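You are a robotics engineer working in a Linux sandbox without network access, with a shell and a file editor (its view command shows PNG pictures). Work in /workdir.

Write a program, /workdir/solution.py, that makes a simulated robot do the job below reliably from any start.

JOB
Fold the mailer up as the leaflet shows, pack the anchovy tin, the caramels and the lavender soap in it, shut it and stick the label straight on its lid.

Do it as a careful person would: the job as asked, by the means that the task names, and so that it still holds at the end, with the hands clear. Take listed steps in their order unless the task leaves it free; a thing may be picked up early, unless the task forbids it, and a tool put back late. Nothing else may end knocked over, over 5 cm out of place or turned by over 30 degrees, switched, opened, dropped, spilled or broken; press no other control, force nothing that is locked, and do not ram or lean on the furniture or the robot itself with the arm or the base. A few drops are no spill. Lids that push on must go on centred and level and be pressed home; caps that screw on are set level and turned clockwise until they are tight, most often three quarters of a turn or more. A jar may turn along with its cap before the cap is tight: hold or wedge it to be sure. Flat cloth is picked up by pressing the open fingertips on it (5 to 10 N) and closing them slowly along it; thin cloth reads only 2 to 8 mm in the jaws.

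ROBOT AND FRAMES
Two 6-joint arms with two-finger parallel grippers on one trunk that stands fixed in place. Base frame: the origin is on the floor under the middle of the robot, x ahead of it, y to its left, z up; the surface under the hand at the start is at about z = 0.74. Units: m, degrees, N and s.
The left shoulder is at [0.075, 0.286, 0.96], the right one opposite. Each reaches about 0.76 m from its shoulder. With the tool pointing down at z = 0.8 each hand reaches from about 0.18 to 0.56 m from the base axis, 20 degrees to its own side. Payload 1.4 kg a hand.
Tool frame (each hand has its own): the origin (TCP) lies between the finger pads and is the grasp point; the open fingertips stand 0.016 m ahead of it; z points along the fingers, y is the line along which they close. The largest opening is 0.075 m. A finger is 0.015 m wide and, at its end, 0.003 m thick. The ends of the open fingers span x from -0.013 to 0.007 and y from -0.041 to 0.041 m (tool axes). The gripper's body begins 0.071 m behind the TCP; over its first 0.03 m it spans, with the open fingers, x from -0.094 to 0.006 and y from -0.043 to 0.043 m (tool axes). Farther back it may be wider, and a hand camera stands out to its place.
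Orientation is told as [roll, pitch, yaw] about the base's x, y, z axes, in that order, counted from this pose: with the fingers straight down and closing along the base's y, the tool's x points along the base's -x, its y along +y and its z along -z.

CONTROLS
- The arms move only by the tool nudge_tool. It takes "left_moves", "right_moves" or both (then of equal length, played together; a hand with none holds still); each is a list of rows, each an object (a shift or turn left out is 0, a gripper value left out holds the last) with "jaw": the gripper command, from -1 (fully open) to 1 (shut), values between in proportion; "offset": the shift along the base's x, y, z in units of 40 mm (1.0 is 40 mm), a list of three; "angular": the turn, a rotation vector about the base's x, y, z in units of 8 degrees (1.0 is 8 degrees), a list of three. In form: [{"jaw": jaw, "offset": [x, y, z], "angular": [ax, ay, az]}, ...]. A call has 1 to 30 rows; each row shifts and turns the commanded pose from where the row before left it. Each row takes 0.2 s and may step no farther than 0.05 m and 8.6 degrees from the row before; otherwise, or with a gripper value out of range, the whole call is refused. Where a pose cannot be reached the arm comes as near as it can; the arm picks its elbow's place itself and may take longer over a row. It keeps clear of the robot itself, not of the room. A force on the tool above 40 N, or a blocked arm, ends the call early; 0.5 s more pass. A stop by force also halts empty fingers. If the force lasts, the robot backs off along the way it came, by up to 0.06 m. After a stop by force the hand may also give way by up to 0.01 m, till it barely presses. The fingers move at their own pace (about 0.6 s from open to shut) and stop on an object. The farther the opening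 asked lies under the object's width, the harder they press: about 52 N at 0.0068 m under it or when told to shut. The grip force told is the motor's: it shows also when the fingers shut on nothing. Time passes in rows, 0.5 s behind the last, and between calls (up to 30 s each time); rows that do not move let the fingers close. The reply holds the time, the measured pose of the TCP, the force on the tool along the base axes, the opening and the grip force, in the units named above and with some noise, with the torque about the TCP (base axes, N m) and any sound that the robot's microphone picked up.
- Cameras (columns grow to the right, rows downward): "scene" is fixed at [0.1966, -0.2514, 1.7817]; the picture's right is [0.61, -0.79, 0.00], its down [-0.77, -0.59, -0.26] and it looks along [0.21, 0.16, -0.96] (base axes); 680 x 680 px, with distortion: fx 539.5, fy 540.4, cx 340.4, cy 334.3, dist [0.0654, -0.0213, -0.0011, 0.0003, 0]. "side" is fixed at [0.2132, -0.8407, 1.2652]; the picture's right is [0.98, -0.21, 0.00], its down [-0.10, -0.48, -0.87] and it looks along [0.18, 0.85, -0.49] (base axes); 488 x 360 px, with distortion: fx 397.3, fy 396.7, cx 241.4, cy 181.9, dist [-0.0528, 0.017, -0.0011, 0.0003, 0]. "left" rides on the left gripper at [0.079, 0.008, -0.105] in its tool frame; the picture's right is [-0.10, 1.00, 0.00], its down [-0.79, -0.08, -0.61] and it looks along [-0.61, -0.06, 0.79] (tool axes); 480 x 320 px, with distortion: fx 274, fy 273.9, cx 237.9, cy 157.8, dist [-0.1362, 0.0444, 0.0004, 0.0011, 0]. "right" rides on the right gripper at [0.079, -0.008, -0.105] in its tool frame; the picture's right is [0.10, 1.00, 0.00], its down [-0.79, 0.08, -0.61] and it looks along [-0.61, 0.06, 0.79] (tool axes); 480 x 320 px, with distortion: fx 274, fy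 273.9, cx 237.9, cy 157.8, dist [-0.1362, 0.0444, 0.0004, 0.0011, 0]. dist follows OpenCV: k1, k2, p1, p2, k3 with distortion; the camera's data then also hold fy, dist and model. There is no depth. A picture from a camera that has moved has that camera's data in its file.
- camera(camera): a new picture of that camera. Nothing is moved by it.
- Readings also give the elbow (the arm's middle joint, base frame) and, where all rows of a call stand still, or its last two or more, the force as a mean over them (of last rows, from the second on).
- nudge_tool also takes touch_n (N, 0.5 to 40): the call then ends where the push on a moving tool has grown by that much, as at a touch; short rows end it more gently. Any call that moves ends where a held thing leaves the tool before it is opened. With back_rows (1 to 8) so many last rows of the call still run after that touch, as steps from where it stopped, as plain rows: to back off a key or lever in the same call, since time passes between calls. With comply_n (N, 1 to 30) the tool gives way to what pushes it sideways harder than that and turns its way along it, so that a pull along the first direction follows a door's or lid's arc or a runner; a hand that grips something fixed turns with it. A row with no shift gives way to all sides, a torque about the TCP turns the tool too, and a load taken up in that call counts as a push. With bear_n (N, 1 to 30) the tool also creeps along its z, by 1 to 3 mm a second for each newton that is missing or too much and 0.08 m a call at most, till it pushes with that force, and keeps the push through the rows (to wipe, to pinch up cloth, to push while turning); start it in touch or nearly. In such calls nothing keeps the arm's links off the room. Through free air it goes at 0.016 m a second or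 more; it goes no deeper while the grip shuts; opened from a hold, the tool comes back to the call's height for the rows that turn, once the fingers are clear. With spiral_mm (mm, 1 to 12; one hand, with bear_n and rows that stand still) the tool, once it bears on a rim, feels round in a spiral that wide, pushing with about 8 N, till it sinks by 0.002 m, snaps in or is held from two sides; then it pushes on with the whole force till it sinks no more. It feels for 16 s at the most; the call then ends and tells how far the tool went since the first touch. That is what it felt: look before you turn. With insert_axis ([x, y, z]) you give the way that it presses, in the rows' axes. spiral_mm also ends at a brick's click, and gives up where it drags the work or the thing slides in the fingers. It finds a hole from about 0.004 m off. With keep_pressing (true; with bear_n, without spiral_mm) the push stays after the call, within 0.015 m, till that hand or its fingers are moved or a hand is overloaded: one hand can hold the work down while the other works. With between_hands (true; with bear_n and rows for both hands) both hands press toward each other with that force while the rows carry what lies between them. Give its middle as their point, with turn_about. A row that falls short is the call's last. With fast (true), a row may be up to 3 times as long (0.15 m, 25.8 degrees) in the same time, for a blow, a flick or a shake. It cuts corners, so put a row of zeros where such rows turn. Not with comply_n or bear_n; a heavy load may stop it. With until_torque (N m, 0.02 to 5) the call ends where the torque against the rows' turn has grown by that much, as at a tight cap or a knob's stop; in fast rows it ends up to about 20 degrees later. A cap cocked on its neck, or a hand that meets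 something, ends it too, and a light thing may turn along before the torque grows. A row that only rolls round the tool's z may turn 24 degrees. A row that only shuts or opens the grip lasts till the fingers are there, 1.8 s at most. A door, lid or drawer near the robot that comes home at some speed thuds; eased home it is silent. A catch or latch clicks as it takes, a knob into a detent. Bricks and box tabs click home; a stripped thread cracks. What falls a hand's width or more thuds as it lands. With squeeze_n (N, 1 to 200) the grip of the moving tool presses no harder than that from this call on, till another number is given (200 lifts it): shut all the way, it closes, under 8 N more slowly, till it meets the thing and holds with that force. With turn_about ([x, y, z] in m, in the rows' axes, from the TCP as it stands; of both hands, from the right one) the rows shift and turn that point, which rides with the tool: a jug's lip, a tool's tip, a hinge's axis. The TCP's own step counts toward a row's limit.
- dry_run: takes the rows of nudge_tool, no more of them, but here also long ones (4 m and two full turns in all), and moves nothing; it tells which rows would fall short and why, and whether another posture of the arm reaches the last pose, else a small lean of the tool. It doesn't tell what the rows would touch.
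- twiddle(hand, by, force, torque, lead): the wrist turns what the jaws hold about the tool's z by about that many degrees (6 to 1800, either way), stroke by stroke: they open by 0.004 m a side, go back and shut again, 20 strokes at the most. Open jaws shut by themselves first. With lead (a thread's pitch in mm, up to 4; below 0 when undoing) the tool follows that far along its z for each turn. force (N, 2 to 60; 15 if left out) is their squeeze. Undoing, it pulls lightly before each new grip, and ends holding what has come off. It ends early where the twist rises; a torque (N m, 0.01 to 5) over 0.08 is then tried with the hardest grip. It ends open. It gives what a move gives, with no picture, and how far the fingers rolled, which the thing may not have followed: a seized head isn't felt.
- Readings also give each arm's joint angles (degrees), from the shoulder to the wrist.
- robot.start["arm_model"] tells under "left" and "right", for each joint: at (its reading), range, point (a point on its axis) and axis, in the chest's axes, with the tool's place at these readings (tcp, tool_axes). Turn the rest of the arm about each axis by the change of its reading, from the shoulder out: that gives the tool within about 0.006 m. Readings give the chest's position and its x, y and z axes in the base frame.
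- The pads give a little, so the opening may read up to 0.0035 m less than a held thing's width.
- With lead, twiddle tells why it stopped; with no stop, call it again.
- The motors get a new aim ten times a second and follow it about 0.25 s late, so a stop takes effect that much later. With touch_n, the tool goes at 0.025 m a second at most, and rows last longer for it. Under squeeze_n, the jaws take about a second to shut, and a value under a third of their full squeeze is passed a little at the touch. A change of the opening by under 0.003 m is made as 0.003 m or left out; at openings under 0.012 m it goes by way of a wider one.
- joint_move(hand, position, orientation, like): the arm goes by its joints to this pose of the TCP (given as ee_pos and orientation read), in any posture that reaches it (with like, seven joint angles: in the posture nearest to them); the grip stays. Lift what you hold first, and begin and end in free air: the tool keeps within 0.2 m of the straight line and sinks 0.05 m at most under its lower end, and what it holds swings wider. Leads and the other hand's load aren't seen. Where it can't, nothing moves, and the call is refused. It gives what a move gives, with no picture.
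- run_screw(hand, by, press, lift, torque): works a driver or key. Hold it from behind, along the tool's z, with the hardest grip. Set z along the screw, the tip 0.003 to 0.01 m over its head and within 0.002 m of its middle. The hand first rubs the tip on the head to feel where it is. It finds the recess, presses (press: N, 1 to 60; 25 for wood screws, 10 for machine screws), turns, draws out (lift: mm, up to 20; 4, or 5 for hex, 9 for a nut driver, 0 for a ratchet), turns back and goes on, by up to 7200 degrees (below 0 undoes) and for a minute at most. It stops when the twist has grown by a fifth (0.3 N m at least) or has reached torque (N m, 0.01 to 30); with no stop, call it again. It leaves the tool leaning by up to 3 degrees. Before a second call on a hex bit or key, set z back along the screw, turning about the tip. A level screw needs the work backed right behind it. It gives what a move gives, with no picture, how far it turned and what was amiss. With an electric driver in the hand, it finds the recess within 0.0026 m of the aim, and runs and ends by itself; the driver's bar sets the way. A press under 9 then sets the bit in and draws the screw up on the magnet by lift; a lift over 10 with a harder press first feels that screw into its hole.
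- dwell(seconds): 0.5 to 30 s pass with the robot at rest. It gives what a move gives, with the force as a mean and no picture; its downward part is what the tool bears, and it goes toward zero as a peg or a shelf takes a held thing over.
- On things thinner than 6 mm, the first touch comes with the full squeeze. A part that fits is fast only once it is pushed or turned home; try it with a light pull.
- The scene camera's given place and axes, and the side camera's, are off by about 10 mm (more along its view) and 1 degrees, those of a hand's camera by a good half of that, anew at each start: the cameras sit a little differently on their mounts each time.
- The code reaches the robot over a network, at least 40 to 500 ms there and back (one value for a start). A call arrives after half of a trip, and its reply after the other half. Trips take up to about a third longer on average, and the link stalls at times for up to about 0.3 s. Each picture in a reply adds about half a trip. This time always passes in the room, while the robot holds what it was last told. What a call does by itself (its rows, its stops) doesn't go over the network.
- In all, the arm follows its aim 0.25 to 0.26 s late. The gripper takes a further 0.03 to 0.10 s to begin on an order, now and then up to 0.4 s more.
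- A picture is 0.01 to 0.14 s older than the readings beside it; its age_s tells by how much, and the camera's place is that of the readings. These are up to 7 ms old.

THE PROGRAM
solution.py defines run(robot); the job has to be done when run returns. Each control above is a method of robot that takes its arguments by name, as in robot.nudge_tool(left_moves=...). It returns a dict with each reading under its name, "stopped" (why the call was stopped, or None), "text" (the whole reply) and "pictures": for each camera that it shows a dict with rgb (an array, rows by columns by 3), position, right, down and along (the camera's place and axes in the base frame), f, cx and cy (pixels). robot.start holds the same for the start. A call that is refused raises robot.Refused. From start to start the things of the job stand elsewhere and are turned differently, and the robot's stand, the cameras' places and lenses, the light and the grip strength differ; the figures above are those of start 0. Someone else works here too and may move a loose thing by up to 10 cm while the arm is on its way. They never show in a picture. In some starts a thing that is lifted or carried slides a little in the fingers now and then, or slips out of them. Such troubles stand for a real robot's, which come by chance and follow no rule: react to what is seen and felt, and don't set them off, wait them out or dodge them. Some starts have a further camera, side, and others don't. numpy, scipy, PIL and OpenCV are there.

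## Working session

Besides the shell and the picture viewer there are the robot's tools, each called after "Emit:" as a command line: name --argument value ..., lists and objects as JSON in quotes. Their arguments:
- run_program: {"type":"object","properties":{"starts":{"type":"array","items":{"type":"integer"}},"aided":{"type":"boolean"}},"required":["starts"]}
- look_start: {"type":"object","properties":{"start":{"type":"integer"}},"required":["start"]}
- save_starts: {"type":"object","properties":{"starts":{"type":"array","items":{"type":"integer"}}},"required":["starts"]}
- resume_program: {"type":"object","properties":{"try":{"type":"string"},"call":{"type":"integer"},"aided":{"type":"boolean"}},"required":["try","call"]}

Start 0 reads:
clock: 0.0
left_ee_pos: [0.2648, 0.0651, 1.0112]
left_orientation: [-0.3, 0.2, -0.6]
left_ft_force: [0.1, -0.2, 0.2]
left_wrist_torque: [0.04, -0.01, 0.04]
left_opening: 0.075
left_grip_force: 0.0
left_joint angles: [43.2, 16.0, 0.0, 79.2, 84.8, 89.7, 42.6]
left_elbow: [0.1282, 0.237, 1.2141]
right_ee_pos: [0.3504, -0.1804, 0.9535]
right_orientation: [0.8, 0.0, 0.4]
right_ft_force: [0.2, -0.5, 1.1]
right_wrist_torque: [0.01, -0.05, -0.02]
right_opening: 0.075
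right_grip_force: 0.0
right_joint angles: [19.4, 18.3, 0.0, 89.4, 72.2, 89.3, 19.0]
right_elbow: [0.1568, -0.266, 1.211]
chest position: [-0.0001, -0.0001, 0.9601]
chest axes: [[1.0, -0.0004, 0.0], [0.0004, 1.0, 0.0], [0.0, 0.0, 1.0]]
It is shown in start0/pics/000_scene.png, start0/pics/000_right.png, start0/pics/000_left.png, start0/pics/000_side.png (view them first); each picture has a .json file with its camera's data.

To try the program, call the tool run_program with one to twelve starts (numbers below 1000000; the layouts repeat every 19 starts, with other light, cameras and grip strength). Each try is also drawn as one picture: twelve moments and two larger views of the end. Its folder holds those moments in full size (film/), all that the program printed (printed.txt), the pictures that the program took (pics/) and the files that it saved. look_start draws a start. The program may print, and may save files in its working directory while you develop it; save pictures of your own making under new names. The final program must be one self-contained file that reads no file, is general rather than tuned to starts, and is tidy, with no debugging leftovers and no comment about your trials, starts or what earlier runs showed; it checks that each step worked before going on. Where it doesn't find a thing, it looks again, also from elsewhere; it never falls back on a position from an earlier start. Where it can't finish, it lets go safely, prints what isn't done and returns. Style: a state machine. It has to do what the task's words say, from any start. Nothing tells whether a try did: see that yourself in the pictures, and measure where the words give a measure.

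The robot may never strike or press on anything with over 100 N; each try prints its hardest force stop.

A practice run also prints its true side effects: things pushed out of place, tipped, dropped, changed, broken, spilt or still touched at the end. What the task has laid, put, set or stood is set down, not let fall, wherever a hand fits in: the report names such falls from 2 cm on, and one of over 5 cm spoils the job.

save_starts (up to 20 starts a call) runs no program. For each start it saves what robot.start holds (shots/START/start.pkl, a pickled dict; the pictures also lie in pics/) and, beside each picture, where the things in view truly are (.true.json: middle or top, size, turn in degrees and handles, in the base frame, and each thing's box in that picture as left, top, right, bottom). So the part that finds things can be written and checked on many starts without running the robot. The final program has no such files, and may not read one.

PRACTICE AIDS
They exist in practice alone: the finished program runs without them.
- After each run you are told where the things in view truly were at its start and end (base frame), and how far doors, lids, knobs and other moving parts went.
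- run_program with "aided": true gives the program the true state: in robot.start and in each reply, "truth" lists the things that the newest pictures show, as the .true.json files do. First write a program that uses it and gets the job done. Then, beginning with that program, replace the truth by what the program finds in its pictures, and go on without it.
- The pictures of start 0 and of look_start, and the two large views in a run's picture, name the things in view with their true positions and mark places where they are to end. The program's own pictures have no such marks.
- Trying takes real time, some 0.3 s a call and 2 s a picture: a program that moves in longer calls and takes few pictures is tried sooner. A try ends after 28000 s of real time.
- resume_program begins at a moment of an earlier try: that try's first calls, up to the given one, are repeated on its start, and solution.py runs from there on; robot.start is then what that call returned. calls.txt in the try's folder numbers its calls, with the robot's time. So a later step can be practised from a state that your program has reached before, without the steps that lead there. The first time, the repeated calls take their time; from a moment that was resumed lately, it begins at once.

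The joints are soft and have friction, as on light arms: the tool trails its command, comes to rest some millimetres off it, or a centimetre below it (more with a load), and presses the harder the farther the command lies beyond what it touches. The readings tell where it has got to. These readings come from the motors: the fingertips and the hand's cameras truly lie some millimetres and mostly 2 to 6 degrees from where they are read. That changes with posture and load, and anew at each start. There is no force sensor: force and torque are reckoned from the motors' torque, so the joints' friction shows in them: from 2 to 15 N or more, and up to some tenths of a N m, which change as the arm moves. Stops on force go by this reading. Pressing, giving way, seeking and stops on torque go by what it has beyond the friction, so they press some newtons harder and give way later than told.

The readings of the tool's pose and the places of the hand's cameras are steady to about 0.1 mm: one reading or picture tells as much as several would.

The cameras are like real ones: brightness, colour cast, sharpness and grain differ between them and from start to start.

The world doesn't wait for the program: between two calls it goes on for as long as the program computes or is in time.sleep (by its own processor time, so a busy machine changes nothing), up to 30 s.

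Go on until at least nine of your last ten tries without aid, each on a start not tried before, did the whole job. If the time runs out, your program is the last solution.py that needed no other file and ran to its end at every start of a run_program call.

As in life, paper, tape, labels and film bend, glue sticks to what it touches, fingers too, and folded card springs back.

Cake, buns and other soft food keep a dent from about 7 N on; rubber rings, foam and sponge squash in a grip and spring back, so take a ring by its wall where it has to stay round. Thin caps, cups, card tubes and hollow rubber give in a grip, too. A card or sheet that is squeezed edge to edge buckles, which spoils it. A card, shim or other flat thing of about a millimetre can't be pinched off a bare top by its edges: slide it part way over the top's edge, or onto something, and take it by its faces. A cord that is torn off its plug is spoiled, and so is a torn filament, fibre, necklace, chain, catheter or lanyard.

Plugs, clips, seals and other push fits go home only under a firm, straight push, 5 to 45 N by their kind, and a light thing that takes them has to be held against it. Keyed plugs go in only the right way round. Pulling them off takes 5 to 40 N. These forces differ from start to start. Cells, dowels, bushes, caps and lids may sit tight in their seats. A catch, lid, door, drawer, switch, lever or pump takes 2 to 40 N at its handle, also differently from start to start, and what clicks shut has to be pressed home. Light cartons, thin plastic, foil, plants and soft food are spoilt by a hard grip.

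```bash
cd /workdir; ls -laR . | head -50; nproc; free -g; python3 -V; pip list 2>/dev/null
```

```text
.:
total 16
drwxr-xr-x  4 agent agent 4096 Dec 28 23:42 .
drwxr-xr-x 22 root  root  4096 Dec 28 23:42 ..
drwxr-xr-x  2 agent agent 4096 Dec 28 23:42 pics
drwxr-xr-x  3 agent agent 4096 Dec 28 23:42 start0

./pics:
total 8
drwxr-xr-x 2 agent agent 4096 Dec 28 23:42 .
drwxr-xr-x 4 agent agent 4096 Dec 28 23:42 ..

./start0:
total 12
drwxr-xr-x 3 agent agent 4096 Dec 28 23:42 .
drwxr-xr-x 4 agent agent 4096 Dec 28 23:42 ..
drwxr-xr-x 2 agent agent 4096 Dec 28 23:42 pics

./start0/pics:
total 1468
drwxr-xr-x 2 agent agent   4096 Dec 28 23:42 .
drwxr-xr-x 3 agent agent   4096 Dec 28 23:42 ..
-rw-r--r-- 1 agent agent    278 Jan  1  1970 000_left.json
-rw-r--r-- 1 agent agent 240296 Jan  1  1970 000_left.png
-rw-r--r-- 1 agent agent    275 Jan  1  1970 000_right.json
-rw-r--r-- 1 agent agent 221127 Jan  1  1970 000_right.png
-rw-r--r-- 1 agent agent    277 Jan  1  1970 000_scene.json
-rw-r--r-- 1 agent agent 747129 Jan  1  1970 000_scene.png
-rw-r--r-- 1 agent agent    277 Jan  1  1970 000_side.json
-rw-r--r-- 1 agent agent 264095 Jan  1  1970 000_side.png
2
               total        used        free      shared  buff/cache   available
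Mem:               3           0           3           0           0           3
Swap:              0           0           0
Python 3.13.15
```

View /workdir/start0/pics/000_scene.png

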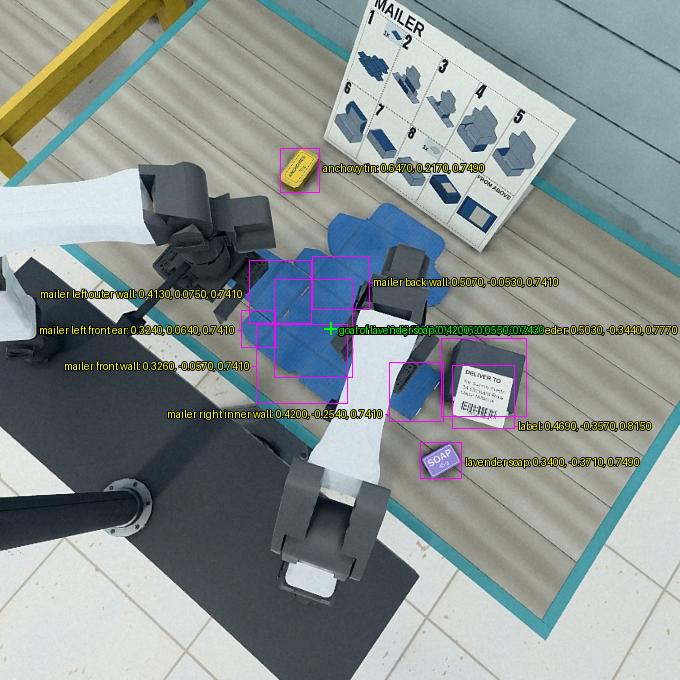

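View /workdir/start0/pics/000_right.png

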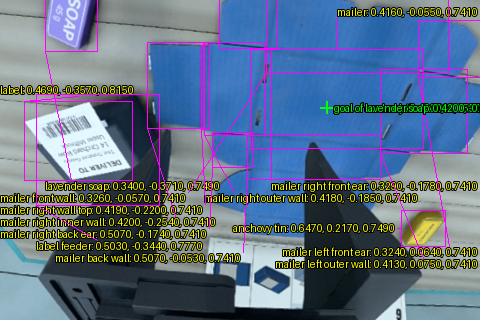

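View /workdir/start0/pics/000_left.png

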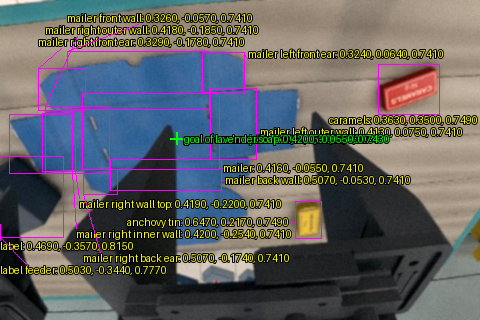

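View /workdir/start0/pics/000_side.png

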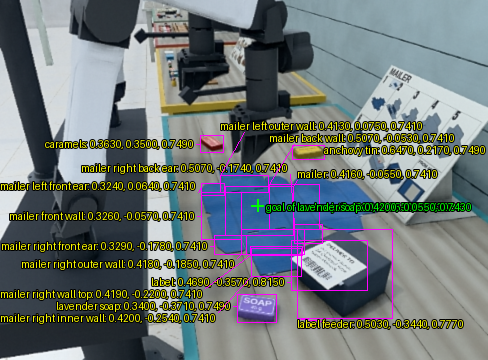

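Emit:
save_starts --starts '[0,1,2,3,4,5,6,7,8,9,10,11,12,13,14,15,16,17,18]'

```text
shots/0: start.pkl, pics/000_scene.true.json, pics/000_right.true.json, pics/000_left.true.json, pics/000_side.true.json
shots/1: start.pkl, pics/000_scene.true.json, pics/000_right.true.json, pics/000_left.true.json, pics/000_side.true.json
shots/2: start.pkl, pics/000_scene.true.json, pics/000_right.true.json, pics/000_left.true.json, pics/000_side.true.json
shots/3: start.pkl, pics/000_scene.true.json, pics/000_right.true.json, pics/000_left.true.json, pics/000_side.true.json
shots/4: start.pkl, pics/000_scene.true.json, pics/000_right.true.json, pics/000_left.true.json, pics/000_side.true.json
shots/5: start.pkl, pics/000_scene.true.json, pics/000_right.true.json, pics/000_left.true.json, pics/000_side.true.json
shots/6: start.pkl, pics/000_scene.true.json, pics/000_right.true.json, pics/000_left.true.json, pics/000_side.true.json
shots/7: start.pkl, pics/000_scene.true.json, pics/000_right.true.json, pics/000_left.true.json, pics/000_side.true.json
shots/8: start.pkl, pics/000_scene.true.json, pics/000_right.true.json, pics/000_left.true.json, pics/000_side.true.json
shots/9: start.pkl, pics/000_scene.true.json, pics/000_right.true.json, pics/000_left.true.json, pics/000_side.true.json
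shots/10: start.pkl, pics/000_scene.true.json, pics/000_right.true.json, pics/000_left.true.json, pics/000_side.true.json
shots/11: start.pkl, pics/000_scene.true.json, pics/000_right.true.json, pics/000_left.true.json, pics/000_side.true.json
shots/12: start.pkl, pics/000_scene.true.json, pics/000_right.true.json, pics/000_left.true.json, pics/000_side.true.json
shots/13: start.pkl, pics/000_scene.true.json, pics/000_right.true.json, pics/000_left.true.json, pics/000_side.true.json
shots/14: start.pkl, pics/000_scene.true.json, pics/000_right.true.json, pics/000_left.true.json, pics/000_side.true.json
shots/15: start.pkl, pics/000_scene.true.json, pics/000_right.true.json, pics/000_left.true.json, pics/000_side.true.json
shots/16: start.pkl, pics/000_scene.true.json, pics/000_right.true.json, pics/000_left.true.json, pics/000_side.true.json
shots/17: start.pkl, pics/000_scene.true.json, pics/000_right.true.json, pics/000_left.true.json, pics/000_side.true.json
shots/18: start.pkl, pics/000_scene.true.json, pics/000_right.true.json, pics/000_left.true.json, pics/000_side.true.json
```

```bash
cd /workdir; cat start0/pics/*.json; python3 -c "
import numpy, scipy, cv2, PIL; print(numpy.__version__, scipy.__version__, cv2.__version__, PIL.__version__)"; python3 -c "import matplotlib; print(matplotlib.__version__)"; python3 -c "import mujoco"
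```

```text
{"position": [0.1852, 0.0745, 1.1161], "right": [0.1072, 0.9942, -0.0056], "down": [0.7885, -0.0817, 0.6096], "along": [0.6056, -0.0698, -0.7927], "f": 274.0, "cx": 237.9, "cy": 157.8, "fy": 273.9, "dist": [-0.1362, 0.0444, 0.0004, 0.0011, 0], "model": "radial", "age_s": 0.027}{"position": [0.2705, -0.1901, 1.0577], "right": [-0.1061, 0.9943, 0.0128], "down": [0.787, 0.0761, 0.6124], "along": [0.6078, 0.075, -0.7905], "f": 274.0, "cx": 237.9, "cy": 157.8, "fy": 273.9, "dist": [-0.1362, 0.0444, 0.0004, 0.0011, 0], "model": "radial", "age_s": 0.043}{"position": [0.1966, -0.2514, 1.7817], "right": [0.607, -0.7947, 0.0], "down": [-0.7669, -0.5857, -0.2625], "along": [0.2086, 0.1593, -0.9649], "f": 539.5, "cx": 340.4, "cy": 334.3, "fy": 540.4, "dist": [0.0654, -0.0213, -0.0011, 0.0003, 0], "model": "radial", "age_s": 0.106}{"position": [0.2132, -0.8407, 1.2652], "right": [0.9785, -0.2063, 0.0], "down": [-0.1016, -0.4819, -0.8703], "along": [0.1795, 0.8516, -0.4925], "f": 397.3, "cx": 241.4, "cy": 181.9, "fy": 396.7, "dist": [-0.0528, 0.017, -0.0011, 0.0003, 0], "model": "radial", "age_s": 0.097}2.3.5 1.16.1 4.12.0 12.3.0Traceback (most recent call last):
  File "<string>", line 1, in <module>
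    import matplotlib; print(matplotlib.__version__)
    ^^^^^^^^^^^^^^^^^
ModuleNotFoundError: No module named 'matplotlib'
```

```bash
cd /workdir; ls shots/0 shots/0/pics; python3 -c "
import json
for c in ['scene','right','left','side']:
    d=json.load(open(f'shots/0/pics/000_{c}.true.json'))
    print(c)
    if isinstance(d,list):
        for x in d: print('  ',x)
    else: print(d)
"
python3 -c "
import pickle
d=pickle.load(open('shots/0/start.pkl','rb'))
for k,v in d.items():
    if k=='pictures':
        for c,p in v.items(): print(c,{kk:(vv if kk!='rgb' else vv.shape) for kk,vv in p.items()})
    else: print(k,repr(v))
"
```

```text
shots/0:
pics
start.pkl

shots/0/pics:
000_left.json
000_left.png
000_left.true.json
000_right.json
000_right.png
000_right.true.json
000_scene.json
000_scene.png
000_scene.true.json
000_side.json
000_side.png
000_side.true.json
scene
{'time_s': 0.0, 'things': [{'name': 'mailer', 'centre': [0.416, -0.055, 0.741], 'size': [0.196, 0.118, 0.003], 'yaw': -89.0, 'tilt': 0, 'foot_top_z': [0.74, 0.743], 'box': [274, 279, 352, 377]}, {'name': 'anchovy tin', 'centre': [0.647, 0.217, 0.749], 'size': [0.092, 0.048, 0.018], 'yaw': 6.0, 'tilt': 0, 'foot_top_z': [0.74, 0.758], 'box': [280, 148, 319, 192]}, {'name': 'mailer inside', 'top': [0.42, -0.055, 0.743], 'size': [0.152, 0.091], 'yaw': -89.0}, {'name': 'caramels', 'centre': [0.363, 0.35, 0.749], 'size': [0.085, 0.042, 0.018], 'yaw': -70.0, 'tilt': 0, 'foot_top_z': [0.74, 0.758]}, {'name': 'lavender soap', 'centre': [0.34, -0.371, 0.749], 'size': [0.062, 0.04, 0.018], 'yaw': -23.0, 'tilt': 0, 'foot_top_z': [0.74, 0.758], 'box': [420, 442, 461, 478]}, {'name': 'label', 'centre': [0.469, -0.357, 0.815], 'size': [0.091, 0.092, 0.0], 'yaw': -68.0, 'tilt': 0, 'foot_top_z': [0.814, 0.816], 'box':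 [452, 365, 514, 428]}, {'name': 'mailer right front ear', 'centre': [0.329, -0.178, 0.741], 'handles': [[0.333, -0.199, 0.741]], 'moves': 'turns', 'axis': [-1.0, -0.02, 0.0], 'pivot': [0.327, -0.152, 0.741], 'now': -0.0, 'shut_open': [90.0, 0.0]}, {'name': 'mailer right outer wall', 'centre': [0.418, -0.185, 0.741], 'moves': 'turns', 'axis': [-1.0, -0.02, 0.0], 'pivot': [0.418, -0.153, 0.741], 'now': -0.0, 'shut_open': [90.0, 0.0]}, {'name': 'mailer right wall top', 'centre': [0.419, -0.22, 0.741], 'moves': 'turns', 'axis': [-1.0, -0.02, 0.0], 'pivot': [0.419, -0.216, 0.741], 'now': 0.0, 'shut_open': [90.0, 0.0]}, {'name': 'mailer right inner wall', 'centre': [0.42, -0.254, 0.741], 'handles': [[0.42, -0.277, 0.741]], 'moves': 'turns', 'axis': [-1.0, -0.02, 0.0], 'pivot': [0.419, -0.223, 0.741], 'now': 0.0, 'shut_open': [90.0, 0.0], 'box': [389, 362, 443, 421]}, {'name': 'mailer front wall', 'centre': [0.326, -0.057, 0.741], 'moves': 'turns', 'axis': [-0.02, 1.0, 0.0], 'pivot': [0.357, -0.056, 0.741], 'now': 0.0, 'shut_open': [90.0, 0.0], 'box': [256, 324, 347, 403]}, {'name': 'mailer right back ear', 'centre': [0.507, -0.174, 0.741], 'handles': [[0.504, -0.195, 0.741]], 'moves': 'turns', 'axis': [-1.0, -0.02, 0.0], 'pivot': [0.509, -0.148, 0.741], 'now': 0.0, 'shut_open': [90.0, 0.0]}, {'name': 'mailer left front ear', 'centre': [0.324, 0.064, 0.741], 'handles': [[0.328, 0.085, 0.741]], 'moves': 'turns', 'axis': [1.0, 0.02, 0.0], 'pivot': [0.323, 0.038, 0.741], 'now': -0.0, 'shut_open': [90.0, 0.0], 'box': [241, 310, 275, 347]}, {'name': 'label feeder', 'centre': [0.503, -0.344, 0.777], 'size': [0.12, 0.118, 0.075], 'yaw': -68.0, 'tilt': 0, 'foot_top_z': [0.74, 0.815], 'box': [441, 338, 526, 416]}, {'name': 'mailer back wall', 'centre': [0.507, -0.053, 0.741], 'moves':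 'turns', 'axis': [0.02, -1.0, 0.0], 'pivot': [0.475, -0.054, 0.741], 'now': -0.0, 'shut_open': [90.0, 0.0], 'box': [312, 256, 369, 309]}, {'name': 'mailer left outer wall', 'centre': [0.413, 0.075, 0.741], 'moves': 'turns', 'axis': [1.0, 0.02, 0.0], 'pivot': [0.414, 0.043, 0.741], 'now': -0.0, 'shut_open': [90.0, 0.0], 'box': [249, 260, 311, 323]}]}
right
{'time_s': 0.0, 'things': [{'name': 'mailer', 'centre': [0.416, -0.055, 0.741], 'size': [0.196, 0.118, 0.003], 'yaw': -89.0, 'tilt': 0, 'foot_top_z': [0.74, 0.743], 'box': [250, 49, 423, 148]}, {'name': 'anchovy tin', 'centre': [0.647, 0.217, 0.749], 'size': [0.092, 0.048, 0.018], 'yaw': 6.0, 'tilt': 0, 'foot_top_z': [0.74, 0.758], 'box': [401, 210, 445, 246]}, {'name': 'mailer inside', 'top': [0.42, -0.055, 0.743], 'size': [0.152, 0.091], 'yaw': -89.0}, {'name': 'caramels', 'centre': [0.363, 0.35, 0.749], 'size': [0.085, 0.042, 0.018], 'yaw': -70.0, 'tilt': 0, 'foot_top_z': [0.74, 0.758]}, {'name': 'lavender soap', 'centre': [0.34, -0.371, 0.749], 'size': [0.062, 0.04, 0.018], 'yaw': -23.0, 'tilt': 0, 'foot_top_z': [0.74, 0.758], 'box': [45, -10, 97, 51]}, {'name': 'label', 'centre': [0.469, -0.357, 0.815], 'size': [0.091, 0.092, 0.0], 'yaw': -68.0, 'tilt': 0, 'foot_top_z': [0.814, 0.816], 'box': [24, 101, 132, 180]}, {'name': 'mailer right front ear', 'centre': [0.329, -0.178, 0.741], 'handles': [[0.333, -0.199, 0.741]], 'moves': 'turns', 'axis': [-1.0, -0.02, 0.0], 'pivot': [0.327, -0.152, 0.741], 'now': -0.0, 'shut_open': [90.0, 0.0], 'box': [219, -9, 277, 48]}, {'name': 'mailer right outer wall', 'centre': [0.418, -0.185, 0.741], 'moves': 'turns', 'axis': [-1.0, -0.02, 0.0], 'pivot': [0.418, -0.153, 0.741], 'now': -0.0, 'shut_open': [90.0, 0.0], 'box': [204, 42, 264, 135]}, {'name': 'mailer right wall top', 'centre':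 [0.419, -0.22, 0.741], 'moves': 'turns', 'axis': [-1.0, -0.02, 0.0], 'pivot': [0.419, -0.216, 0.741], 'now': 0.0, 'shut_open': [90.0, 0.0], 'box': [201, 45, 209, 129]}, {'name': 'mailer right inner wall', 'centre': [0.42, -0.254, 0.741], 'handles': [[0.42, -0.277, 0.741]], 'moves': 'turns', 'axis': [-1.0, -0.02, 0.0], 'pivot': [0.419, -0.223, 0.741], 'now': 0.0, 'shut_open': [90.0, 0.0], 'box': [147, 42, 203, 128]}, {'name': 'mailer front wall', 'centre': [0.326, -0.057, 0.741], 'moves': 'turns', 'axis': [-0.02, 1.0, 0.0], 'pivot': [0.357, -0.056, 0.741], 'now': 0.0, 'shut_open': [90.0, 0.0], 'box': [266, -10, 448, 73]}, {'name': 'mailer right back ear', 'centre': [0.507, -0.174, 0.741], 'handles': [[0.504, -0.195, 0.741]], 'moves': 'turns', 'axis': [-1.0, -0.02, 0.0], 'pivot': [0.509, -0.148, 0.741], 'now': 0.0, 'shut_open': [90.0, 0.0], 'box': [212, 132, 252, 167]}, {'name': 'mailer left front ear', 'centre': [0.324, 0.064, 0.741], 'handles': [[0.328, 0.085, 0.741]], 'moves': 'turns', 'axis': [1.0, 0.02, 0.0], 'pivot': [0.323, 0.038, 0.741], 'now': -0.0, 'shut_open': [90.0, 0.0], 'box': [418, 20, 480, 77]}, {'name': 'label feeder', 'centre': [0.503, -0.344, 0.777], 'size': [0.12, 0.118, 0.075], 'yaw': -68.0, 'tilt': 0, 'foot_top_z': [0.74, 0.815], 'box': [36, 94, 159, 205]}, {'name': 'mailer back wall', 'centre': [0.507, -0.053, 0.741], 'moves': 'turns', 'axis': [0.02, -1.0, 0.0], 'pivot': [0.475, -0.054, 0.741], 'now': -0.0, 'shut_open': [90.0, 0.0], 'box': [247, 135, 380, 179]}, {'name': 'mailer left outer wall', 'centre': [0.413, 0.075, 0.741], 'moves': 'turns', 'axis': [1.0, 0.02, 0.0], 'pivot': [0.414, 0.043, 0.741], 'now': -0.0, 'shut_open': [90.0, 0.0], 'box': [380, 69, 467, 153]}]}
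left
{'time_s': 0.0, 'things': [{'name': 'mailer', 'centre': [0.416, -0.055, 0.741], 'size': [0.196, 0.118, 0.003], 'yaw': -89.0, 'tilt': 0, 'foot_top_z': [0.74, 0.743], 'box': [82, 93, 219, 169]}, {'name': 'anchovy tin', 'centre': [0.647, 0.217, 0.749], 'size': [0.092, 0.048, 0.018], 'yaw': 6.0, 'tilt': 0, 'foot_top_z': [0.74, 0.758], 'box': [295, 201, 321, 238]}, {'name': 'mailer inside', 'top': [0.42, -0.055, 0.743], 'size': [0.152, 0.091], 'yaw': -89.0}, {'name': 'caramels', 'centre': [0.363, 0.35, 0.749], 'size': [0.085, 0.042, 0.018], 'yaw': -70.0, 'tilt': 0, 'foot_top_z': [0.74, 0.758], 'box': [378, 64, 439, 114]}, {'name': 'lavender soap', 'centre': [0.34, -0.371, 0.749], 'size': [0.062, 0.04, 0.018], 'yaw': -23.0, 'tilt': 0, 'foot_top_z': [0.74, 0.758]}, {'name': 'label', 'centre': [0.469, -0.357, 0.815], 'size': [0.091, 0.092, 0.0], 'yaw': -68.0, 'tilt': 0, 'foot_top_z': [0.814, 0.816], 'box': [-9, 191, -1, 207]}, {'name': 'mailer right front ear', 'centre': [0.329, -0.178, 0.741], 'handles': [[0.333, -0.199, 0.741]], 'moves': 'turns', 'axis': [-1.0, -0.02, 0.0], 'pivot': [0.327, -0.152, 0.741], 'now': -0.0, 'shut_open': [90.0, 0.0], 'box': [38, 68, 85, 110]}, {'name': 'mailer right outer wall', 'centre': [0.418, -0.185, 0.741], 'moves': 'turns', 'axis': [-1.0, -0.02, 0.0], 'pivot': [0.418, -0.153, 0.741], 'now': -0.0, 'shut_open': [90.0, 0.0], 'box': [45, 106, 109, 173]}, {'name': 'mailer right wall top', 'centre': [0.419, -0.22, 0.741], 'moves': 'turns', 'axis': [-1.0, -0.02, 0.0], 'pivot': [0.419, -0.216, 0.741], 'now': 0.0, 'shut_open': [90.0, 0.0], 'box': [42, 113, 75, 171]}, {'name': 'mailer right inner wall', 'centre': [0.42, -0.254, 0.741], 'handles': [[0.42, -0.277, 0.741]], 'moves': 'turns', 'axis': [-1.0, -0.02, 0.0], 'pivot': [0.419, -0.223, 0.741],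 'now': 0.0, 'shut_open': [90.0, 0.0], 'box': [9, 114, 72, 173]}, {'name': 'mailer front wall', 'centre': [0.326, -0.057, 0.741], 'moves': 'turns', 'axis': [-0.02, 1.0, 0.0], 'pivot': [0.357, -0.056, 0.741], 'now': 0.0, 'shut_open': [90.0, 0.0], 'box': [67, 51, 209, 109]}, {'name': 'mailer right back ear', 'centre': [0.507, -0.174, 0.741], 'handles': [[0.504, -0.195, 0.741]], 'moves': 'turns', 'axis': [-1.0, -0.02, 0.0], 'pivot': [0.509, -0.148, 0.741], 'now': 0.0, 'shut_open': [90.0, 0.0], 'box': [83, 169, 117, 194]}, {'name': 'mailer left front ear', 'centre': [0.324, 0.064, 0.741], 'handles': [[0.328, 0.085, 0.741]], 'moves': 'turns', 'axis': [1.0, 0.02, 0.0], 'pivot': [0.323, 0.038, 0.741], 'now': -0.0, 'shut_open': [90.0, 0.0], 'box': [202, 52, 244, 92]}, {'name': 'label feeder', 'centre': [0.503, -0.344, 0.777], 'size': [0.12, 0.118, 0.075], 'yaw': -68.0, 'tilt': 0, 'foot_top_z': [0.74, 0.815], 'box': [-10, 156, 63, 237]}, {'name': 'mailer back wall', 'centre': [0.507, -0.053, 0.741], 'moves': 'turns', 'axis': [0.02, -1.0, 0.0], 'pivot': [0.475, -0.054, 0.741], 'now': -0.0, 'shut_open': [90.0, 0.0], 'box': [110, 159, 221, 190]}, {'name': 'mailer left outer wall', 'centre': [0.413, 0.075, 0.741], 'moves': 'turns', 'axis': [1.0, 0.02, 0.0], 'pivot': [0.414, 0.043, 0.741], 'now': -0.0, 'shut_open': [90.0, 0.0], 'box': [210, 88, 256, 159]}]}
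side
{'time_s': 0.0, 'things': [{'name': 'mailer', 'centre': [0.416, -0.055, 0.741], 'size': [0.196, 0.118, 0.003], 'yaw': -89.0, 'tilt': 0, 'foot_top_z': [0.74, 0.743], 'box': [225, 186, 293, 235]}, {'name': 'anchovy tin', 'centre': [0.647, 0.217, 0.749], 'size': [0.092, 0.048, 0.018], 'yaw': 6.0, 'tilt': 0, 'foot_top_z': [0.74, 0.758], 'box': [292, 145, 324, 159]}, {'name': 'mailer inside', 'top': [0.42, -0.055, 0.743], 'size': [0.152, 0.091], 'yaw': -89.0}, {'name': 'caramels', 'centre': [0.363, 0.35, 0.749], 'size': [0.085, 0.042, 0.018], 'yaw': -70.0, 'tilt': 0, 'foot_top_z': [0.74, 0.758], 'box': [200, 135, 223, 152]}, {'name': 'lavender soap', 'centre': [0.34, -0.371, 0.749], 'size': [0.062, 0.04, 0.018], 'yaw': -23.0, 'tilt': 0, 'foot_top_z': [0.74, 0.758], 'box': [237, 294, 276, 322]}, {'name': 'label', 'centre': [0.469, -0.357, 0.815], 'size': [0.091, 0.092, 0.0], 'yaw': -68.0, 'tilt': 0, 'foot_top_z': [0.814, 0.816], 'box': [291, 240, 367, 290]}, {'name': 'mailer right front ear', 'centre': [0.329, -0.178, 0.741], 'handles': [[0.333, -0.199, 0.741]], 'moves': 'turns', 'axis': [-1.0, -0.02, 0.0], 'pivot': [0.327, -0.152, 0.741], 'now': -0.0, 'shut_open': [90.0, 0.0], 'box': [214, 235, 246, 254]}, {'name': 'mailer right outer wall', 'centre': [0.418, -0.185, 0.741], 'moves': 'turns', 'axis': [-1.0, -0.02, 0.0], 'pivot': [0.418, -0.153, 0.741], 'now': -0.0, 'shut_open': [90.0, 0.0], 'box': [241, 229, 304, 254]}, {'name': 'mailer right wall top', 'centre': [0.419, -0.22, 0.741], 'moves': 'turns', 'axis': [-1.0, -0.02, 0.0], 'pivot': [0.419, -0.216, 0.741], 'now': 0.0, 'shut_open': [90.0, 0.0], 'box': [250, 246, 302, 255]}, {'name': 'mailer right inner wall', 'centre': [0.42, -0.254, 0.741], 'handles': [[0.42, -0.277, 0.741]], 'moves': 'turns', 'axis': [-1.0, -0.02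, 0.0], 'pivot': [0.419, -0.223, 0.741], 'now': 0.0, 'shut_open': [90.0, 0.0], 'box': [251, 248, 301, 276]}, {'name': 'mailer front wall', 'centre': [0.326, -0.057, 0.741], 'moves': 'turns', 'axis': [-0.02, 1.0, 0.0], 'pivot': [0.357, -0.056, 0.741], 'now': 0.0, 'shut_open': [90.0, 0.0], 'box': [201, 192, 241, 239]}, {'name': 'mailer right back ear', 'centre': [0.507, -0.174, 0.741], 'handles': [[0.504, -0.195, 0.741]], 'moves': 'turns', 'axis': [-1.0, -0.02, 0.0], 'pivot': [0.509, -0.148, 0.741], 'now': 0.0, 'shut_open': [90.0, 0.0], 'box': [294, 224, 322, 243]}, {'name': 'mailer left front ear', 'centre': [0.324, 0.064, 0.741], 'handles': [[0.328, 0.085, 0.741]], 'moves': 'turns', 'axis': [1.0, 0.02, 0.0], 'pivot': [0.323, 0.038, 0.741], 'now': -0.0, 'shut_open': [90.0, 0.0], 'box': [201, 183, 224, 195]}, {'name': 'label feeder', 'centre': [0.503, -0.344, 0.777], 'size': [0.12, 0.118, 0.075], 'yaw': -68.0, 'tilt': 0, 'foot_top_z': [0.74, 0.815], 'box': [297, 229, 392, 318]}, {'name': 'mailer back wall', 'centre': [0.507, -0.053, 0.741], 'moves': 'turns', 'axis': [0.02, -1.0, 0.0], 'pivot': [0.475, -0.054, 0.741], 'now': -0.0, 'shut_open': [90.0, 0.0], 'box': [269, 184, 319, 229]}, {'name': 'mailer left outer wall', 'centre': [0.413, 0.075, 0.741], 'moves': 'turns', 'axis': [1.0, 0.02, 0.0], 'pivot': [0.414, 0.043, 0.741], 'now': -0.0, 'shut_open': [90.0, 0.0], 'box': [220, 175, 268, 192]}]}
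stopped None
text 'clock: 0.0\nleft_ee_pos: [0.2648, 0.0651, 1.0112]\nleft_orientation: [-0.3, 0.2, -0.6]\nleft_ft_force: [0.1, -0.2, 0.2]\nleft_wrist_torque: [0.04, -0.01, 0.04]\nleft_opening: 0.075\nleft_grip_force: 0.0\nleft_joint angles: [43.2, 16.0, 0.0, 79.2, 84.8, 89.7, 42.6]\nleft_elbow: [0.1282, 0.237, 1.2141]\nright_ee_pos: [0.3504, -0.1804, 0.9535]\nright_orientation: [0.8, 0.0, 0.4]\nright_ft_force: [0.2, -0.5, 1.1]\nright_wrist_torque: [0.01, -0.05, -0.02]\nright_opening: 0.075\nright_grip_force: 0.0\nright_joint angles: [19.4, 18.3, 0.0, 89.4, 72.2, 89.3, 19.0]\nright_elbow: [0.1568, -0.266, 1.211]\nchest position: [-0.0001, -0.0001, 0.9601]\nchest axes: [[1.0, -0.0004, 0.0], [0.0004, 1.0, 0.0], [0.0, 0.0, 1.0]]'
clock 0.0
left_ee_pos [0.2648, 0.0651, 1.0112]
left_orientation [-0.3, 0.2, -0.6]
left_ft_force [0.1, -0.2, 0.2]
left_wrist_torque [0.04, -0.01, 0.04]
left_opening 0.075
left_grip_force 0.0
left_joint angles [43.2, 16.0, 0.0, 79.2, 84.8, 89.7, 42.6]
left_elbow [0.1282, 0.237, 1.2141]
right_ee_pos [0.3504, -0.1804, 0.9535]
right_orientation [0.8, 0.0, 0.4]
right_ft_force [0.2, -0.5, 1.1]
right_wrist_torque [0.01, -0.05, -0.02]
right_opening 0.075
right_grip_force 0.0
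right_joint angles [19.4, 18.3, 0.0, 89.4, 72.2, 89.3, 19.0]
right_elbow [0.1568, -0.266, 1.211]
chest position [-0.0001, -0.0001, 0.9601]
chest axes [[1.0, -0.0004, 0.0], [0.0004, 1.0, 0.0], [0.0, 0.0, 1.0]]
scene {'position': array([ 0.1966, -0.2514,  1.7817]), 'right': array([ 0.607 , -0.7947,  0.    ]), 'down': array([-0.7669, -0.5857, -0.2625]), 'along': array([ 0.2086,  0.1593, -0.9649]), 'f': 539.5, 'cx': 340.4, 'cy': 334.3, 'fy': 540.4, 'dist': array([ 0.0654, -0.0213, -0.0011,  0.0003,  0.    ]), 'model': 'radial', 'age_s': 0.106, 'rgb': (680, 680, 3)}
right {'position': array([ 0.2705, -0.1901,  1.0577]), 'right': array([-0.1061,  0.9943,  0.0128]), 'down': array([0.787 , 0.0761, 0.6124]), 'along': array([ 0.6078,  0.075 , -0.7905]), 'f': 274.0, 'cx': 237.9, 'cy': 157.8, 'fy': 273.9, 'dist': array([-0.1362,  0.0444,  0.0004,  0.0011,  0.    ]), 'model': 'radial', 'age_s': 0.043, 'rgb': (320, 480, 3)}
left {'position': array([0.1852, 0.0745, 1.1161]), 'right': array([ 0.1072,  0.9942, -0.0056]), 'down': array([ 0.7885, -0.0817,  0.6096]), 'along': array([ 0.6056, -0.0698, -0.7927]), 'f': 274.0, 'cx': 237.9, 'cy': 157.8, 'fy': 273.9, 'dist': array([-0.1362,  0.0444,  0.0004,  0.0011,  0.    ]), 'model': 'radial', 'age_s': 0.027, 'rgb': (320, 480, 3)}
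side {'position': array([ 0.2132, -0.8407,  1.2652]), 'right': array([ 0.9785, -0.2063,  0.    ]), 'down': array([-0.1016, -0.4819, -0.8703]), 'along': array([ 0.1795,  0.8516, -0.4925]), 'f': 397.3, 'cx': 241.4, 'cy': 181.9, 'fy': 396.7, 'dist': array([-0.0528,  0.017 , -0.0011,  0.0003,  0.    ]), 'model': 'radial', 'age_s': 0.097, 'rgb': (360, 488, 3)}
arm_model {'left': {'at': [43.22, 15.97, 0.0, 79.22, 84.76, 89.68, 42.61], 'range': [[-148.0, 173.0], [-88.0, 118.0], [0.0, 0.0], [2.0, 175.0], [-88.0, 88.0], [2.0, 178.0], [-118.0, 118.0]], 'point': [[0.06, 0.3, -0.0409], [0.0746, 0.2863, 0.0], [0.0746, 0.2863, 0.0], [0.1275, 0.2366, 0.2538], [0.3093, 0.0658, 0.2914], [0.3381, 0.0387, 0.2174], [0.3092, 0.0656, 0.1821]], 'axis': [[0.0, 0.0, -1.0], [0.6848, 0.7288, 0.0], [0.0, 0.0, 0.0], [0.6848, 0.7288, 0.0], [0.6848, 0.7288, 0.0], [0.7288, -0.6848, 0.0008], [0.0033, 0.0047, 1.0]], 'slides': [False, False, False, False, False, False, False], 'tcp': [0.2648, 0.0654, 0.0512], 'tool_axes': [[-0.9999, 0.0106, 0.0032], [0.0106, 0.9999, -0.0047], [-0.0033, -0.0047, -1.0]]}, 'right': {'at': [19.42, 18.26, 0.0, 89.37, 72.15, 89.28, 18.96], 'range': [[-148.0, 173.0], [-88.0, 118.0], [0.0, 0.0], [2.0, 175.0], [-88.0, 88.0], [2.0, 178.0], [-118.0, 118.0]], 'point': [[0.06, -0.3, -0.0409], [0.0789, -0.2933, 0.0], [0.0789, -0.2933, 0.0], [0.1569, -0.2658, 0.2507], [0.3942, -0.1822, 0.2337], [0.4317, -0.169, 0.1598], [0.3945, -0.1816, 0.1244]], 'axis': [[0.0, 0.0, 1.0], [-0.3324, 0.9431, 0.0], [0.0, 0.0, 0.0], [-0.3324, 0.9431, 0.0], [-0.3324, 0.9431, 0.0], [-0.9431, -0.3324, -0.0038], [-0.0006, 0.0132, -0.9999]], 'slides': [False, False, False, False, False, False, False], 'tcp': [0.3504, -0.1803, -0.0066], 'tool_axes': [[-1.0, -0.008, 0.0005], [-0.008, 0.9999, 0.0132], [-0.0006, 0.0132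, -0.9999]]}}
```

```bash
cd /workdir; cat > lib_dev.py <<'EOF'
import pickle, json, numpy as np, cv2
def load(s):
    return pickle.load(open(f'/workdir/shots/{s}/start.pkl','rb'))
def truth(s):
    import glob
    T={}
    for f in glob.glob(f'/workdir/shots/{s}/pics/*.true.json'):
        for t in json.load(open(f))['things']:
            T.setdefault(t['name'],t)
    return T
EOF
python3 -c "
from lib_dev import *
for s in range(19):
    d=load(s);T=truth(s)
    print(s,list(d['pictures']), d['left_ee_pos'],d['right_ee_pos'], d['chest position'], d['pictures']['scene']['position'])
    for n,t in T.items():
        if 'size' in t: print('    ',n,t.get('centre',t.get('top')),t['size'],t['yaw'])
    print('   ',[n for n,t in T.items() if 'size' not in t and not n.startswith('mailer')])
"
python3 -c "
from lib_dev import *
ims=[load(s)['pictures']['scene']['rgb'] for s in range(19)]
for k in range(0,19,4):
    g=ims[k:k+4]
    while len(g)<4: g.append(np.zeros_like(ims[0]))
    g=[cv2.resize(x,(680,680)) for x in g]
    cv2.imwrite(f'pics/m{k}.png',np.vstack([np.hstack(g[:2]),np.hstack(g[2:])])[...,::-1])
"
```

```text
0 ['scene', 'right', 'left', 'side'] [0.2648, 0.0651, 1.0112] [0.3504, -0.1804, 0.9535] [-0.0001, -0.0001, 0.9601] [ 0.1966 -0.2514  1.7817]
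     mailer [0.416, -0.055, 0.741] [0.196, 0.118, 0.003] -89.0
     anchovy tin [0.647, 0.217, 0.749] [0.092, 0.048, 0.018] 6.0
     mailer inside [0.42, -0.055, 0.743] [0.152, 0.091] -89.0
     caramels [0.363, 0.35, 0.749] [0.085, 0.042, 0.018] -70.0
     lavender soap [0.34, -0.371, 0.749] [0.062, 0.04, 0.018] -23.0
     label [0.469, -0.357, 0.815] [0.091, 0.092, 0.0] -68.0
     label feeder [0.503, -0.344, 0.777] [0.12, 0.118, 0.075] -68.0
    []
1 ['scene', 'right', 'left', 'side'] [0.2705, 0.3606, 1.0072] [0.2667, 0.0313, 0.9545] [-0.0, -0.0, 0.9599] [ 0.1282 -0.1726  2.0839]
     mailer [0.272, 0.178, 0.741] [0.196, 0.118, 0.003] -104.0
     anchovy tin [0.459, 0.404, 0.749] [0.092, 0.048, 0.018] -3.0
     mailer inside [0.275, 0.177, 0.743] [0.152, 0.091] -104.0
     caramels [0.498, 0.548, 0.749] [0.085, 0.042, 0.018] -111.0
     lavender soap [0.343, -0.112, 0.749] [0.062, 0.04, 0.018] -152.0
     label [0.464, -0.121, 0.815] [0.091, 0.092, 0.0] -120.0
    []
2 ['scene', 'right', 'left', 'side'] [0.3276, 0.2223, 0.9535] [0.3219, -0.076, 0.9542] [-0.0, -0.0, 0.96] [ 0.1131 -0.1539  2.1173]
     mailer [0.342, 0.137, 0.741] [0.196, 0.118, 0.003] -54.0
     anchovy tin [0.638, 0.305, 0.749] [0.092, 0.048, 0.018] -92.0
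     mailer inside [0.345, 0.139, 0.743] [0.152, 0.091] -54.0
     caramels [0.456, 0.469, 0.749] [0.085, 0.042, 0.018] -97.0
     lavender soap [0.386, -0.253, 0.749] [0.062, 0.04, 0.018] -18.0
     label [0.552, -0.222, 0.815] [0.091, 0.092, 0.0] -113.0
    []
3 ['scene', 'right', 'left', 'side'] [0.2548, 0.0943, 1.0108] [0.2978, -0.1476, 1.0155] [-0.0, 0.0, 0.9599] [0.396  0.1791 2.0933]
     mailer [0.393, -0.038, 0.741] [0.196, 0.118, 0.003] 59.0
     anchovy tin [0.454, 0.213, 0.749] [0.092, 0.048, 0.018] 57.0
     mailer inside [0.389, -0.035, 0.743] [0.152, 0.091] 59.0
     caramels [0.236, 0.249, 0.749] [0.085, 0.042, 0.018] 161.0
     lavender soap [0.434, -0.362, 0.749] [0.062, 0.04, 0.018] -96.0
     label [0.518, -0.377, 0.815] [0.091, 0.092, 0.0] -102.0
    []
4 ['scene', 'right', 'left', 'side'] [0.2894, 0.1695, 0.9961] [0.2682, -0.0411, 0.9536] [0.0001, 0.0001, 0.9599] [ 0.1503 -0.1805  1.8032]
     mailer [0.262, 0.04, 0.741] [0.196, 0.118, 0.003] -99.0
     anchovy tin [0.199, 0.458, 0.749] [0.092, 0.048, 0.018] -31.0
     mailer inside [0.266, 0.039, 0.743] [0.152, 0.091] -99.0
     caramels [0.388, 0.367, 0.749] [0.085, 0.042, 0.018] 9.0
     lavender soap [0.271, -0.293, 0.749] [0.062, 0.04, 0.018] 42.0
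     label [0.389, -0.264, 0.815] [0.091, 0.092, 0.0] -83.0
    []
5 ['scene', 'right', 'left', 'side'] [0.2694, 0.0511, 0.9547] [0.2869, -0.1694, 0.9992] [-0.0001, -0.0001, 0.9599] [ 0.6063 -0.2794  1.7397]
     mailer [0.387, -0.059, 0.741] [0.196, 0.118, 0.003] -102.0
     anchovy tin [0.393, 0.273, 0.749] [0.092, 0.048, 0.018] -74.0
     mailer inside [0.391, -0.06, 0.743] [0.152, 0.091] -102.0
     caramels [0.613, 0.199, 0.749] [0.085, 0.042, 0.018] 107.0
     lavender soap [0.326, -0.37, 0.749] [0.062, 0.04, 0.018] 77.0
     label [0.448, -0.416, 0.815] [0.091, 0.092, 0.0] -95.0
    []
6 ['scene', 'right', 'left', 'side'] [0.2596, 0.5843, 0.9528] [0.2961, -0.4057, 0.9507] [0.0001, 0.0, 0.9599] [0.1265 0.4333 2.1735]
     mailer [0.464, 0.114, 0.741] [0.196, 0.118, 0.003] -84.0
     anchovy tin [0.453, 0.552, 0.749] [0.092, 0.048, 0.018] -162.0
     mailer inside [0.468, 0.114, 0.743] [0.152, 0.091] -84.0
     caramels [0.615, 0.441, 0.749] [0.085, 0.042, 0.018] 95.0
     lavender soap [0.48, -0.251, 0.749] [0.062, 0.04, 0.018] 53.0
     label [0.619, -0.147, 0.815] [0.091, 0.092, 0.0] -84.0
    []
7 ['scene', 'right', 'left', 'side'] [0.2935, 0.1611, 1.0194] [0.3598, -0.4697, 0.9535] [0.0001, -0.0002, 0.96] [ 0.4758 -0.1473  1.8292]
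     mailer [0.379, 0.076, 0.741] [0.196, 0.118, 0.003] -93.0
     anchovy tin [0.377, 0.377, 0.749] [0.092, 0.048, 0.018] 27.0
     mailer inside [0.383, 0.076, 0.743] [0.152, 0.091] -93.0
     caramels [0.592, 0.329, 0.749] [0.085, 0.042, 0.018] -65.0
     lavender soap [0.614, -0.123, 0.749] [0.062, 0.04, 0.018] -94.0
     label [0.432, -0.218, 0.815] [0.091, 0.092, 0.0] -64.0
     label feeder [0.465, -0.202, 0.777] [0.12, 0.118, 0.075] -64.0
    []
8 ['scene', 'right', 'left', 'side'] [0.3484, 0.268, 0.9528] [0.269, -0.0363, 0.9751] [-0.0001, 0.0, 0.9599] [0.1729 0.118  2.2026]
     mailer [0.411, 0.067, 0.741] [0.196, 0.118, 0.003] -118.0
     anchovy tin [0.375, 0.447, 0.749] [0.092, 0.048, 0.018] -127.0
     mailer inside [0.414, 0.065, 0.743] [0.152, 0.091] -118.0
     caramels [0.614, 0.415, 0.749] [0.085, 0.042, 0.018] 38.0
     lavender soap [0.337, -0.286, 0.749] [0.062, 0.04, 0.018] 137.0
     label [0.565, -0.229, 0.815] [0.091, 0.092, 0.0] -103.0
    []
9 ['scene', 'right', 'left', 'side'] [0.2494, 0.1068, 1.0176] [0.32, -0.5272, 0.9545] [-0.0001, -0.0, 0.96] [ 0.2964 -0.4359  1.7738]
     mailer [0.382, 0.047, 0.741] [0.196, 0.118, 0.003] -116.0
     anchovy tin [0.397, 0.31, 0.749] [0.092, 0.048, 0.018] 29.0
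     mailer inside [0.385, 0.045, 0.743] [0.152, 0.091] -116.0
     caramels [0.633, 0.18, 0.749] [0.085, 0.042, 0.018] 17.0
     lavender soap [0.362, -0.424, 0.749] [0.062, 0.04, 0.018] 20.0
     label [0.63, -0.281, 0.815] [0.091, 0.092, 0.0] -65.0
    []
10 ['scene', 'right', 'left', 'side'] [0.3341, 0.374, 0.9537] [0.306, -0.3771, 0.9525] [0.0001, -0.0001, 0.96] [0.3018 0.0242 1.8835]
     mailer [0.378, 0.157, 0.741] [0.196, 0.118, 0.003] -87.0
     anchovy tin [0.54, 0.411, 0.749] [0.092, 0.048, 0.018] -138.0
     mailer inside [0.382, 0.158, 0.743] [0.152, 0.091] -87.0
     caramels [0.525, 0.599, 0.749] [0.085, 0.042, 0.018] 34.0
     lavender soap [0.454, -0.16, 0.749] [0.062, 0.04, 0.018] 96.0
     label [0.571, -0.074, 0.815] [0.091, 0.092, 0.0] -104.0
    []
11 ['scene', 'right', 'left', 'side'] [0.2167, 0.5008, 1.0107] [0.2977, -0.4116, 0.9851] [0.0002, 0.0, 0.96] [0.1562 0.2904 1.8619]
     mailer [0.373, 0.103, 0.741] [0.196, 0.118, 0.003] -38.0
     anchovy tin [0.471, 0.585, 0.749] [0.092, 0.048, 0.018] -140.0
     mailer inside [0.376, 0.106, 0.743] [0.152, 0.091] -38.0
     caramels [0.285, 0.364, 0.749] [0.085, 0.042, 0.018] 105.0
     lavender soap [0.427, -0.344, 0.749] [0.062, 0.04, 0.018] -38.0
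     label [0.627, -0.211, 0.815] [0.091, 0.092, 0.0] -119.0
    []
12 ['scene', 'right', 'left', 'side'] [0.2778, 0.1894, 1.007] [0.2591, -0.0862, 1.0124] [0.0, 0.0, 0.9601] [ 0.1309 -0.0643  1.7064]
     mailer [0.383, 0.053, 0.741] [0.196, 0.118, 0.003] -105.0
     anchovy tin [0.534, 0.307, 0.749] [0.092, 0.048, 0.018] -177.0
     mailer inside [0.387, 0.052, 0.743] [0.152, 0.091] -105.0
     caramels [0.347, 0.4, 0.749] [0.085, 0.042, 0.018] -127.0
     lavender soap [0.478, -0.255, 0.749] [0.062, 0.04, 0.018] 84.0
     label [0.666, -0.265, 0.815] [0.091, 0.092, 0.0] -121.0
    []
13 ['scene', 'right', 'left', 'side'] [0.3203, 0.2354, 0.9525] [0.301, -0.3915, 0.9784] [-0.0, -0.0002, 0.9599] [0.2512 0.315  1.8319]
     mailer [0.41, 0.092, 0.741] [0.196, 0.118, 0.003] 36.0
     anchovy tin [0.361, 0.457, 0.749] [0.092, 0.048, 0.018] 150.0
     mailer inside [0.408, 0.096, 0.743] [0.152, 0.091] 36.0
     caramels [0.493, 0.484, 0.749] [0.085, 0.042, 0.018] 135.0
     lavender soap [0.268, -0.131, 0.749] [0.062, 0.04, 0.018] 137.0
     label [0.583, -0.142, 0.815] [0.091, 0.092, 0.0] -89.0
    []
14 ['scene', 'right', 'left', 'side'] [0.2976, 0.5553, 0.9527] [0.3166, -0.0959, 0.954] [-0.0, 0.0002, 0.9601] [0.2724 0.1275 1.8252]
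     mailer [0.396, 0.079, 0.741] [0.196, 0.118, 0.003] -107.0
     anchovy tin [0.443, 0.373, 0.749] [0.092, 0.048, 0.018] -145.0
     mailer inside [0.4, 0.077, 0.743] [0.152, 0.091] -107.0
     caramels [0.598, 0.28, 0.749] [0.085, 0.042, 0.018] 106.0
     lavender soap [0.349, -0.236, 0.749] [0.062, 0.04, 0.018] -80.0
     label [0.589, -0.28, 0.815] [0.091, 0.092, 0.0] -95.0
    []
15 ['scene', 'right', 'left', 'side'] [0.312, 0.1129, 0.9909] [0.2574, -0.4725, 0.9852] [0.0001, -0.0, 0.9601] [ 0.2888 -0.2472  1.7978]
     mailer [0.464, 0.012, 0.741] [0.196, 0.118, 0.003] 174.0
     anchovy tin [0.525, 0.335, 0.749] [0.092, 0.048, 0.018] -155.0
     mailer inside [0.464, 0.008, 0.743] [0.152, 0.091] 174.0
     caramels [0.364, 0.21, 0.749] [0.085, 0.042, 0.018] 62.0
     lavender soap [0.447, -0.347, 0.749] [0.062, 0.04, 0.018] -161.0
     label [0.588, -0.379, 0.815] [0.091, 0.092, 0.0] -88.0
    []
16 ['scene', 'right', 'left', 'side'] [0.3465, 0.2806, 0.9527] [0.2959, -0.4057, 0.982] [-0.0, -0.0001, 0.9601] [ 0.2255 -0.0089  1.8603]
     mailer [0.417, 0.116, 0.741] [0.196, 0.118, 0.003] -24.0
     anchovy tin [0.565, 0.548, 0.749] [0.092, 0.048, 0.018] -89.0
     mailer inside [0.419, 0.119, 0.743] [0.152, 0.091] -24.0
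     caramels [0.393, 0.486, 0.749] [0.085, 0.042, 0.018] 142.0
     lavender soap [0.484, -0.262, 0.749] [0.062, 0.04, 0.018] -167.0
     label [0.59, -0.247, 0.815] [0.091, 0.092, 0.0] -77.0
    []
17 ['scene', 'right', 'left', 'side'] [0.3215, 0.0838, 0.9538] [0.355, -0.171, 0.9537] [0.0001, -0.0001, 0.9598] [ 0.5134 -0.0222  2.1758]
     mailer [0.382, -0.047, 0.741] [0.196, 0.118, 0.003] -53.0
     anchovy tin [0.43, 0.351, 0.749] [0.092, 0.048, 0.018] 74.0
     mailer inside [0.386, -0.044, 0.743] [0.152, 0.091] -53.0
     caramels [0.312, 0.268, 0.749] [0.085, 0.042, 0.018] -127.0
     lavender soap [0.624, -0.251, 0.749] [0.062, 0.04, 0.018] -39.0
     label [0.489, -0.431, 0.815] [0.091, 0.092, 0.0] -110.0
    []
18 ['scene', 'right', 'left', 'side'] [0.2226, 0.5029, 0.9876] [0.2675, -0.0484, 0.9971] [-0.0002, 0.0001, 0.9601] [0.2986 0.3171 1.7751]
     mailer [0.396, 0.134, 0.741] [0.196, 0.118, 0.003] -100.0
     anchovy tin [0.507, 0.402, 0.749] [0.092, 0.048, 0.018] 10.0
     mailer inside [0.4, 0.133, 0.743] [0.152, 0.091] -100.0
     caramels [0.603, 0.294, 0.749] [0.085, 0.042, 0.018] 163.0
     lavender soap [0.647, -0.118, 0.749] [0.062, 0.04, 0.018] -95.0
     label [0.402, -0.26, 0.815] [0.091, 0.092, 0.0] -75.0
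     label feeder [0.438, -0.251, 0.777] [0.12, 0.118, 0.075] -75.0
    []
```

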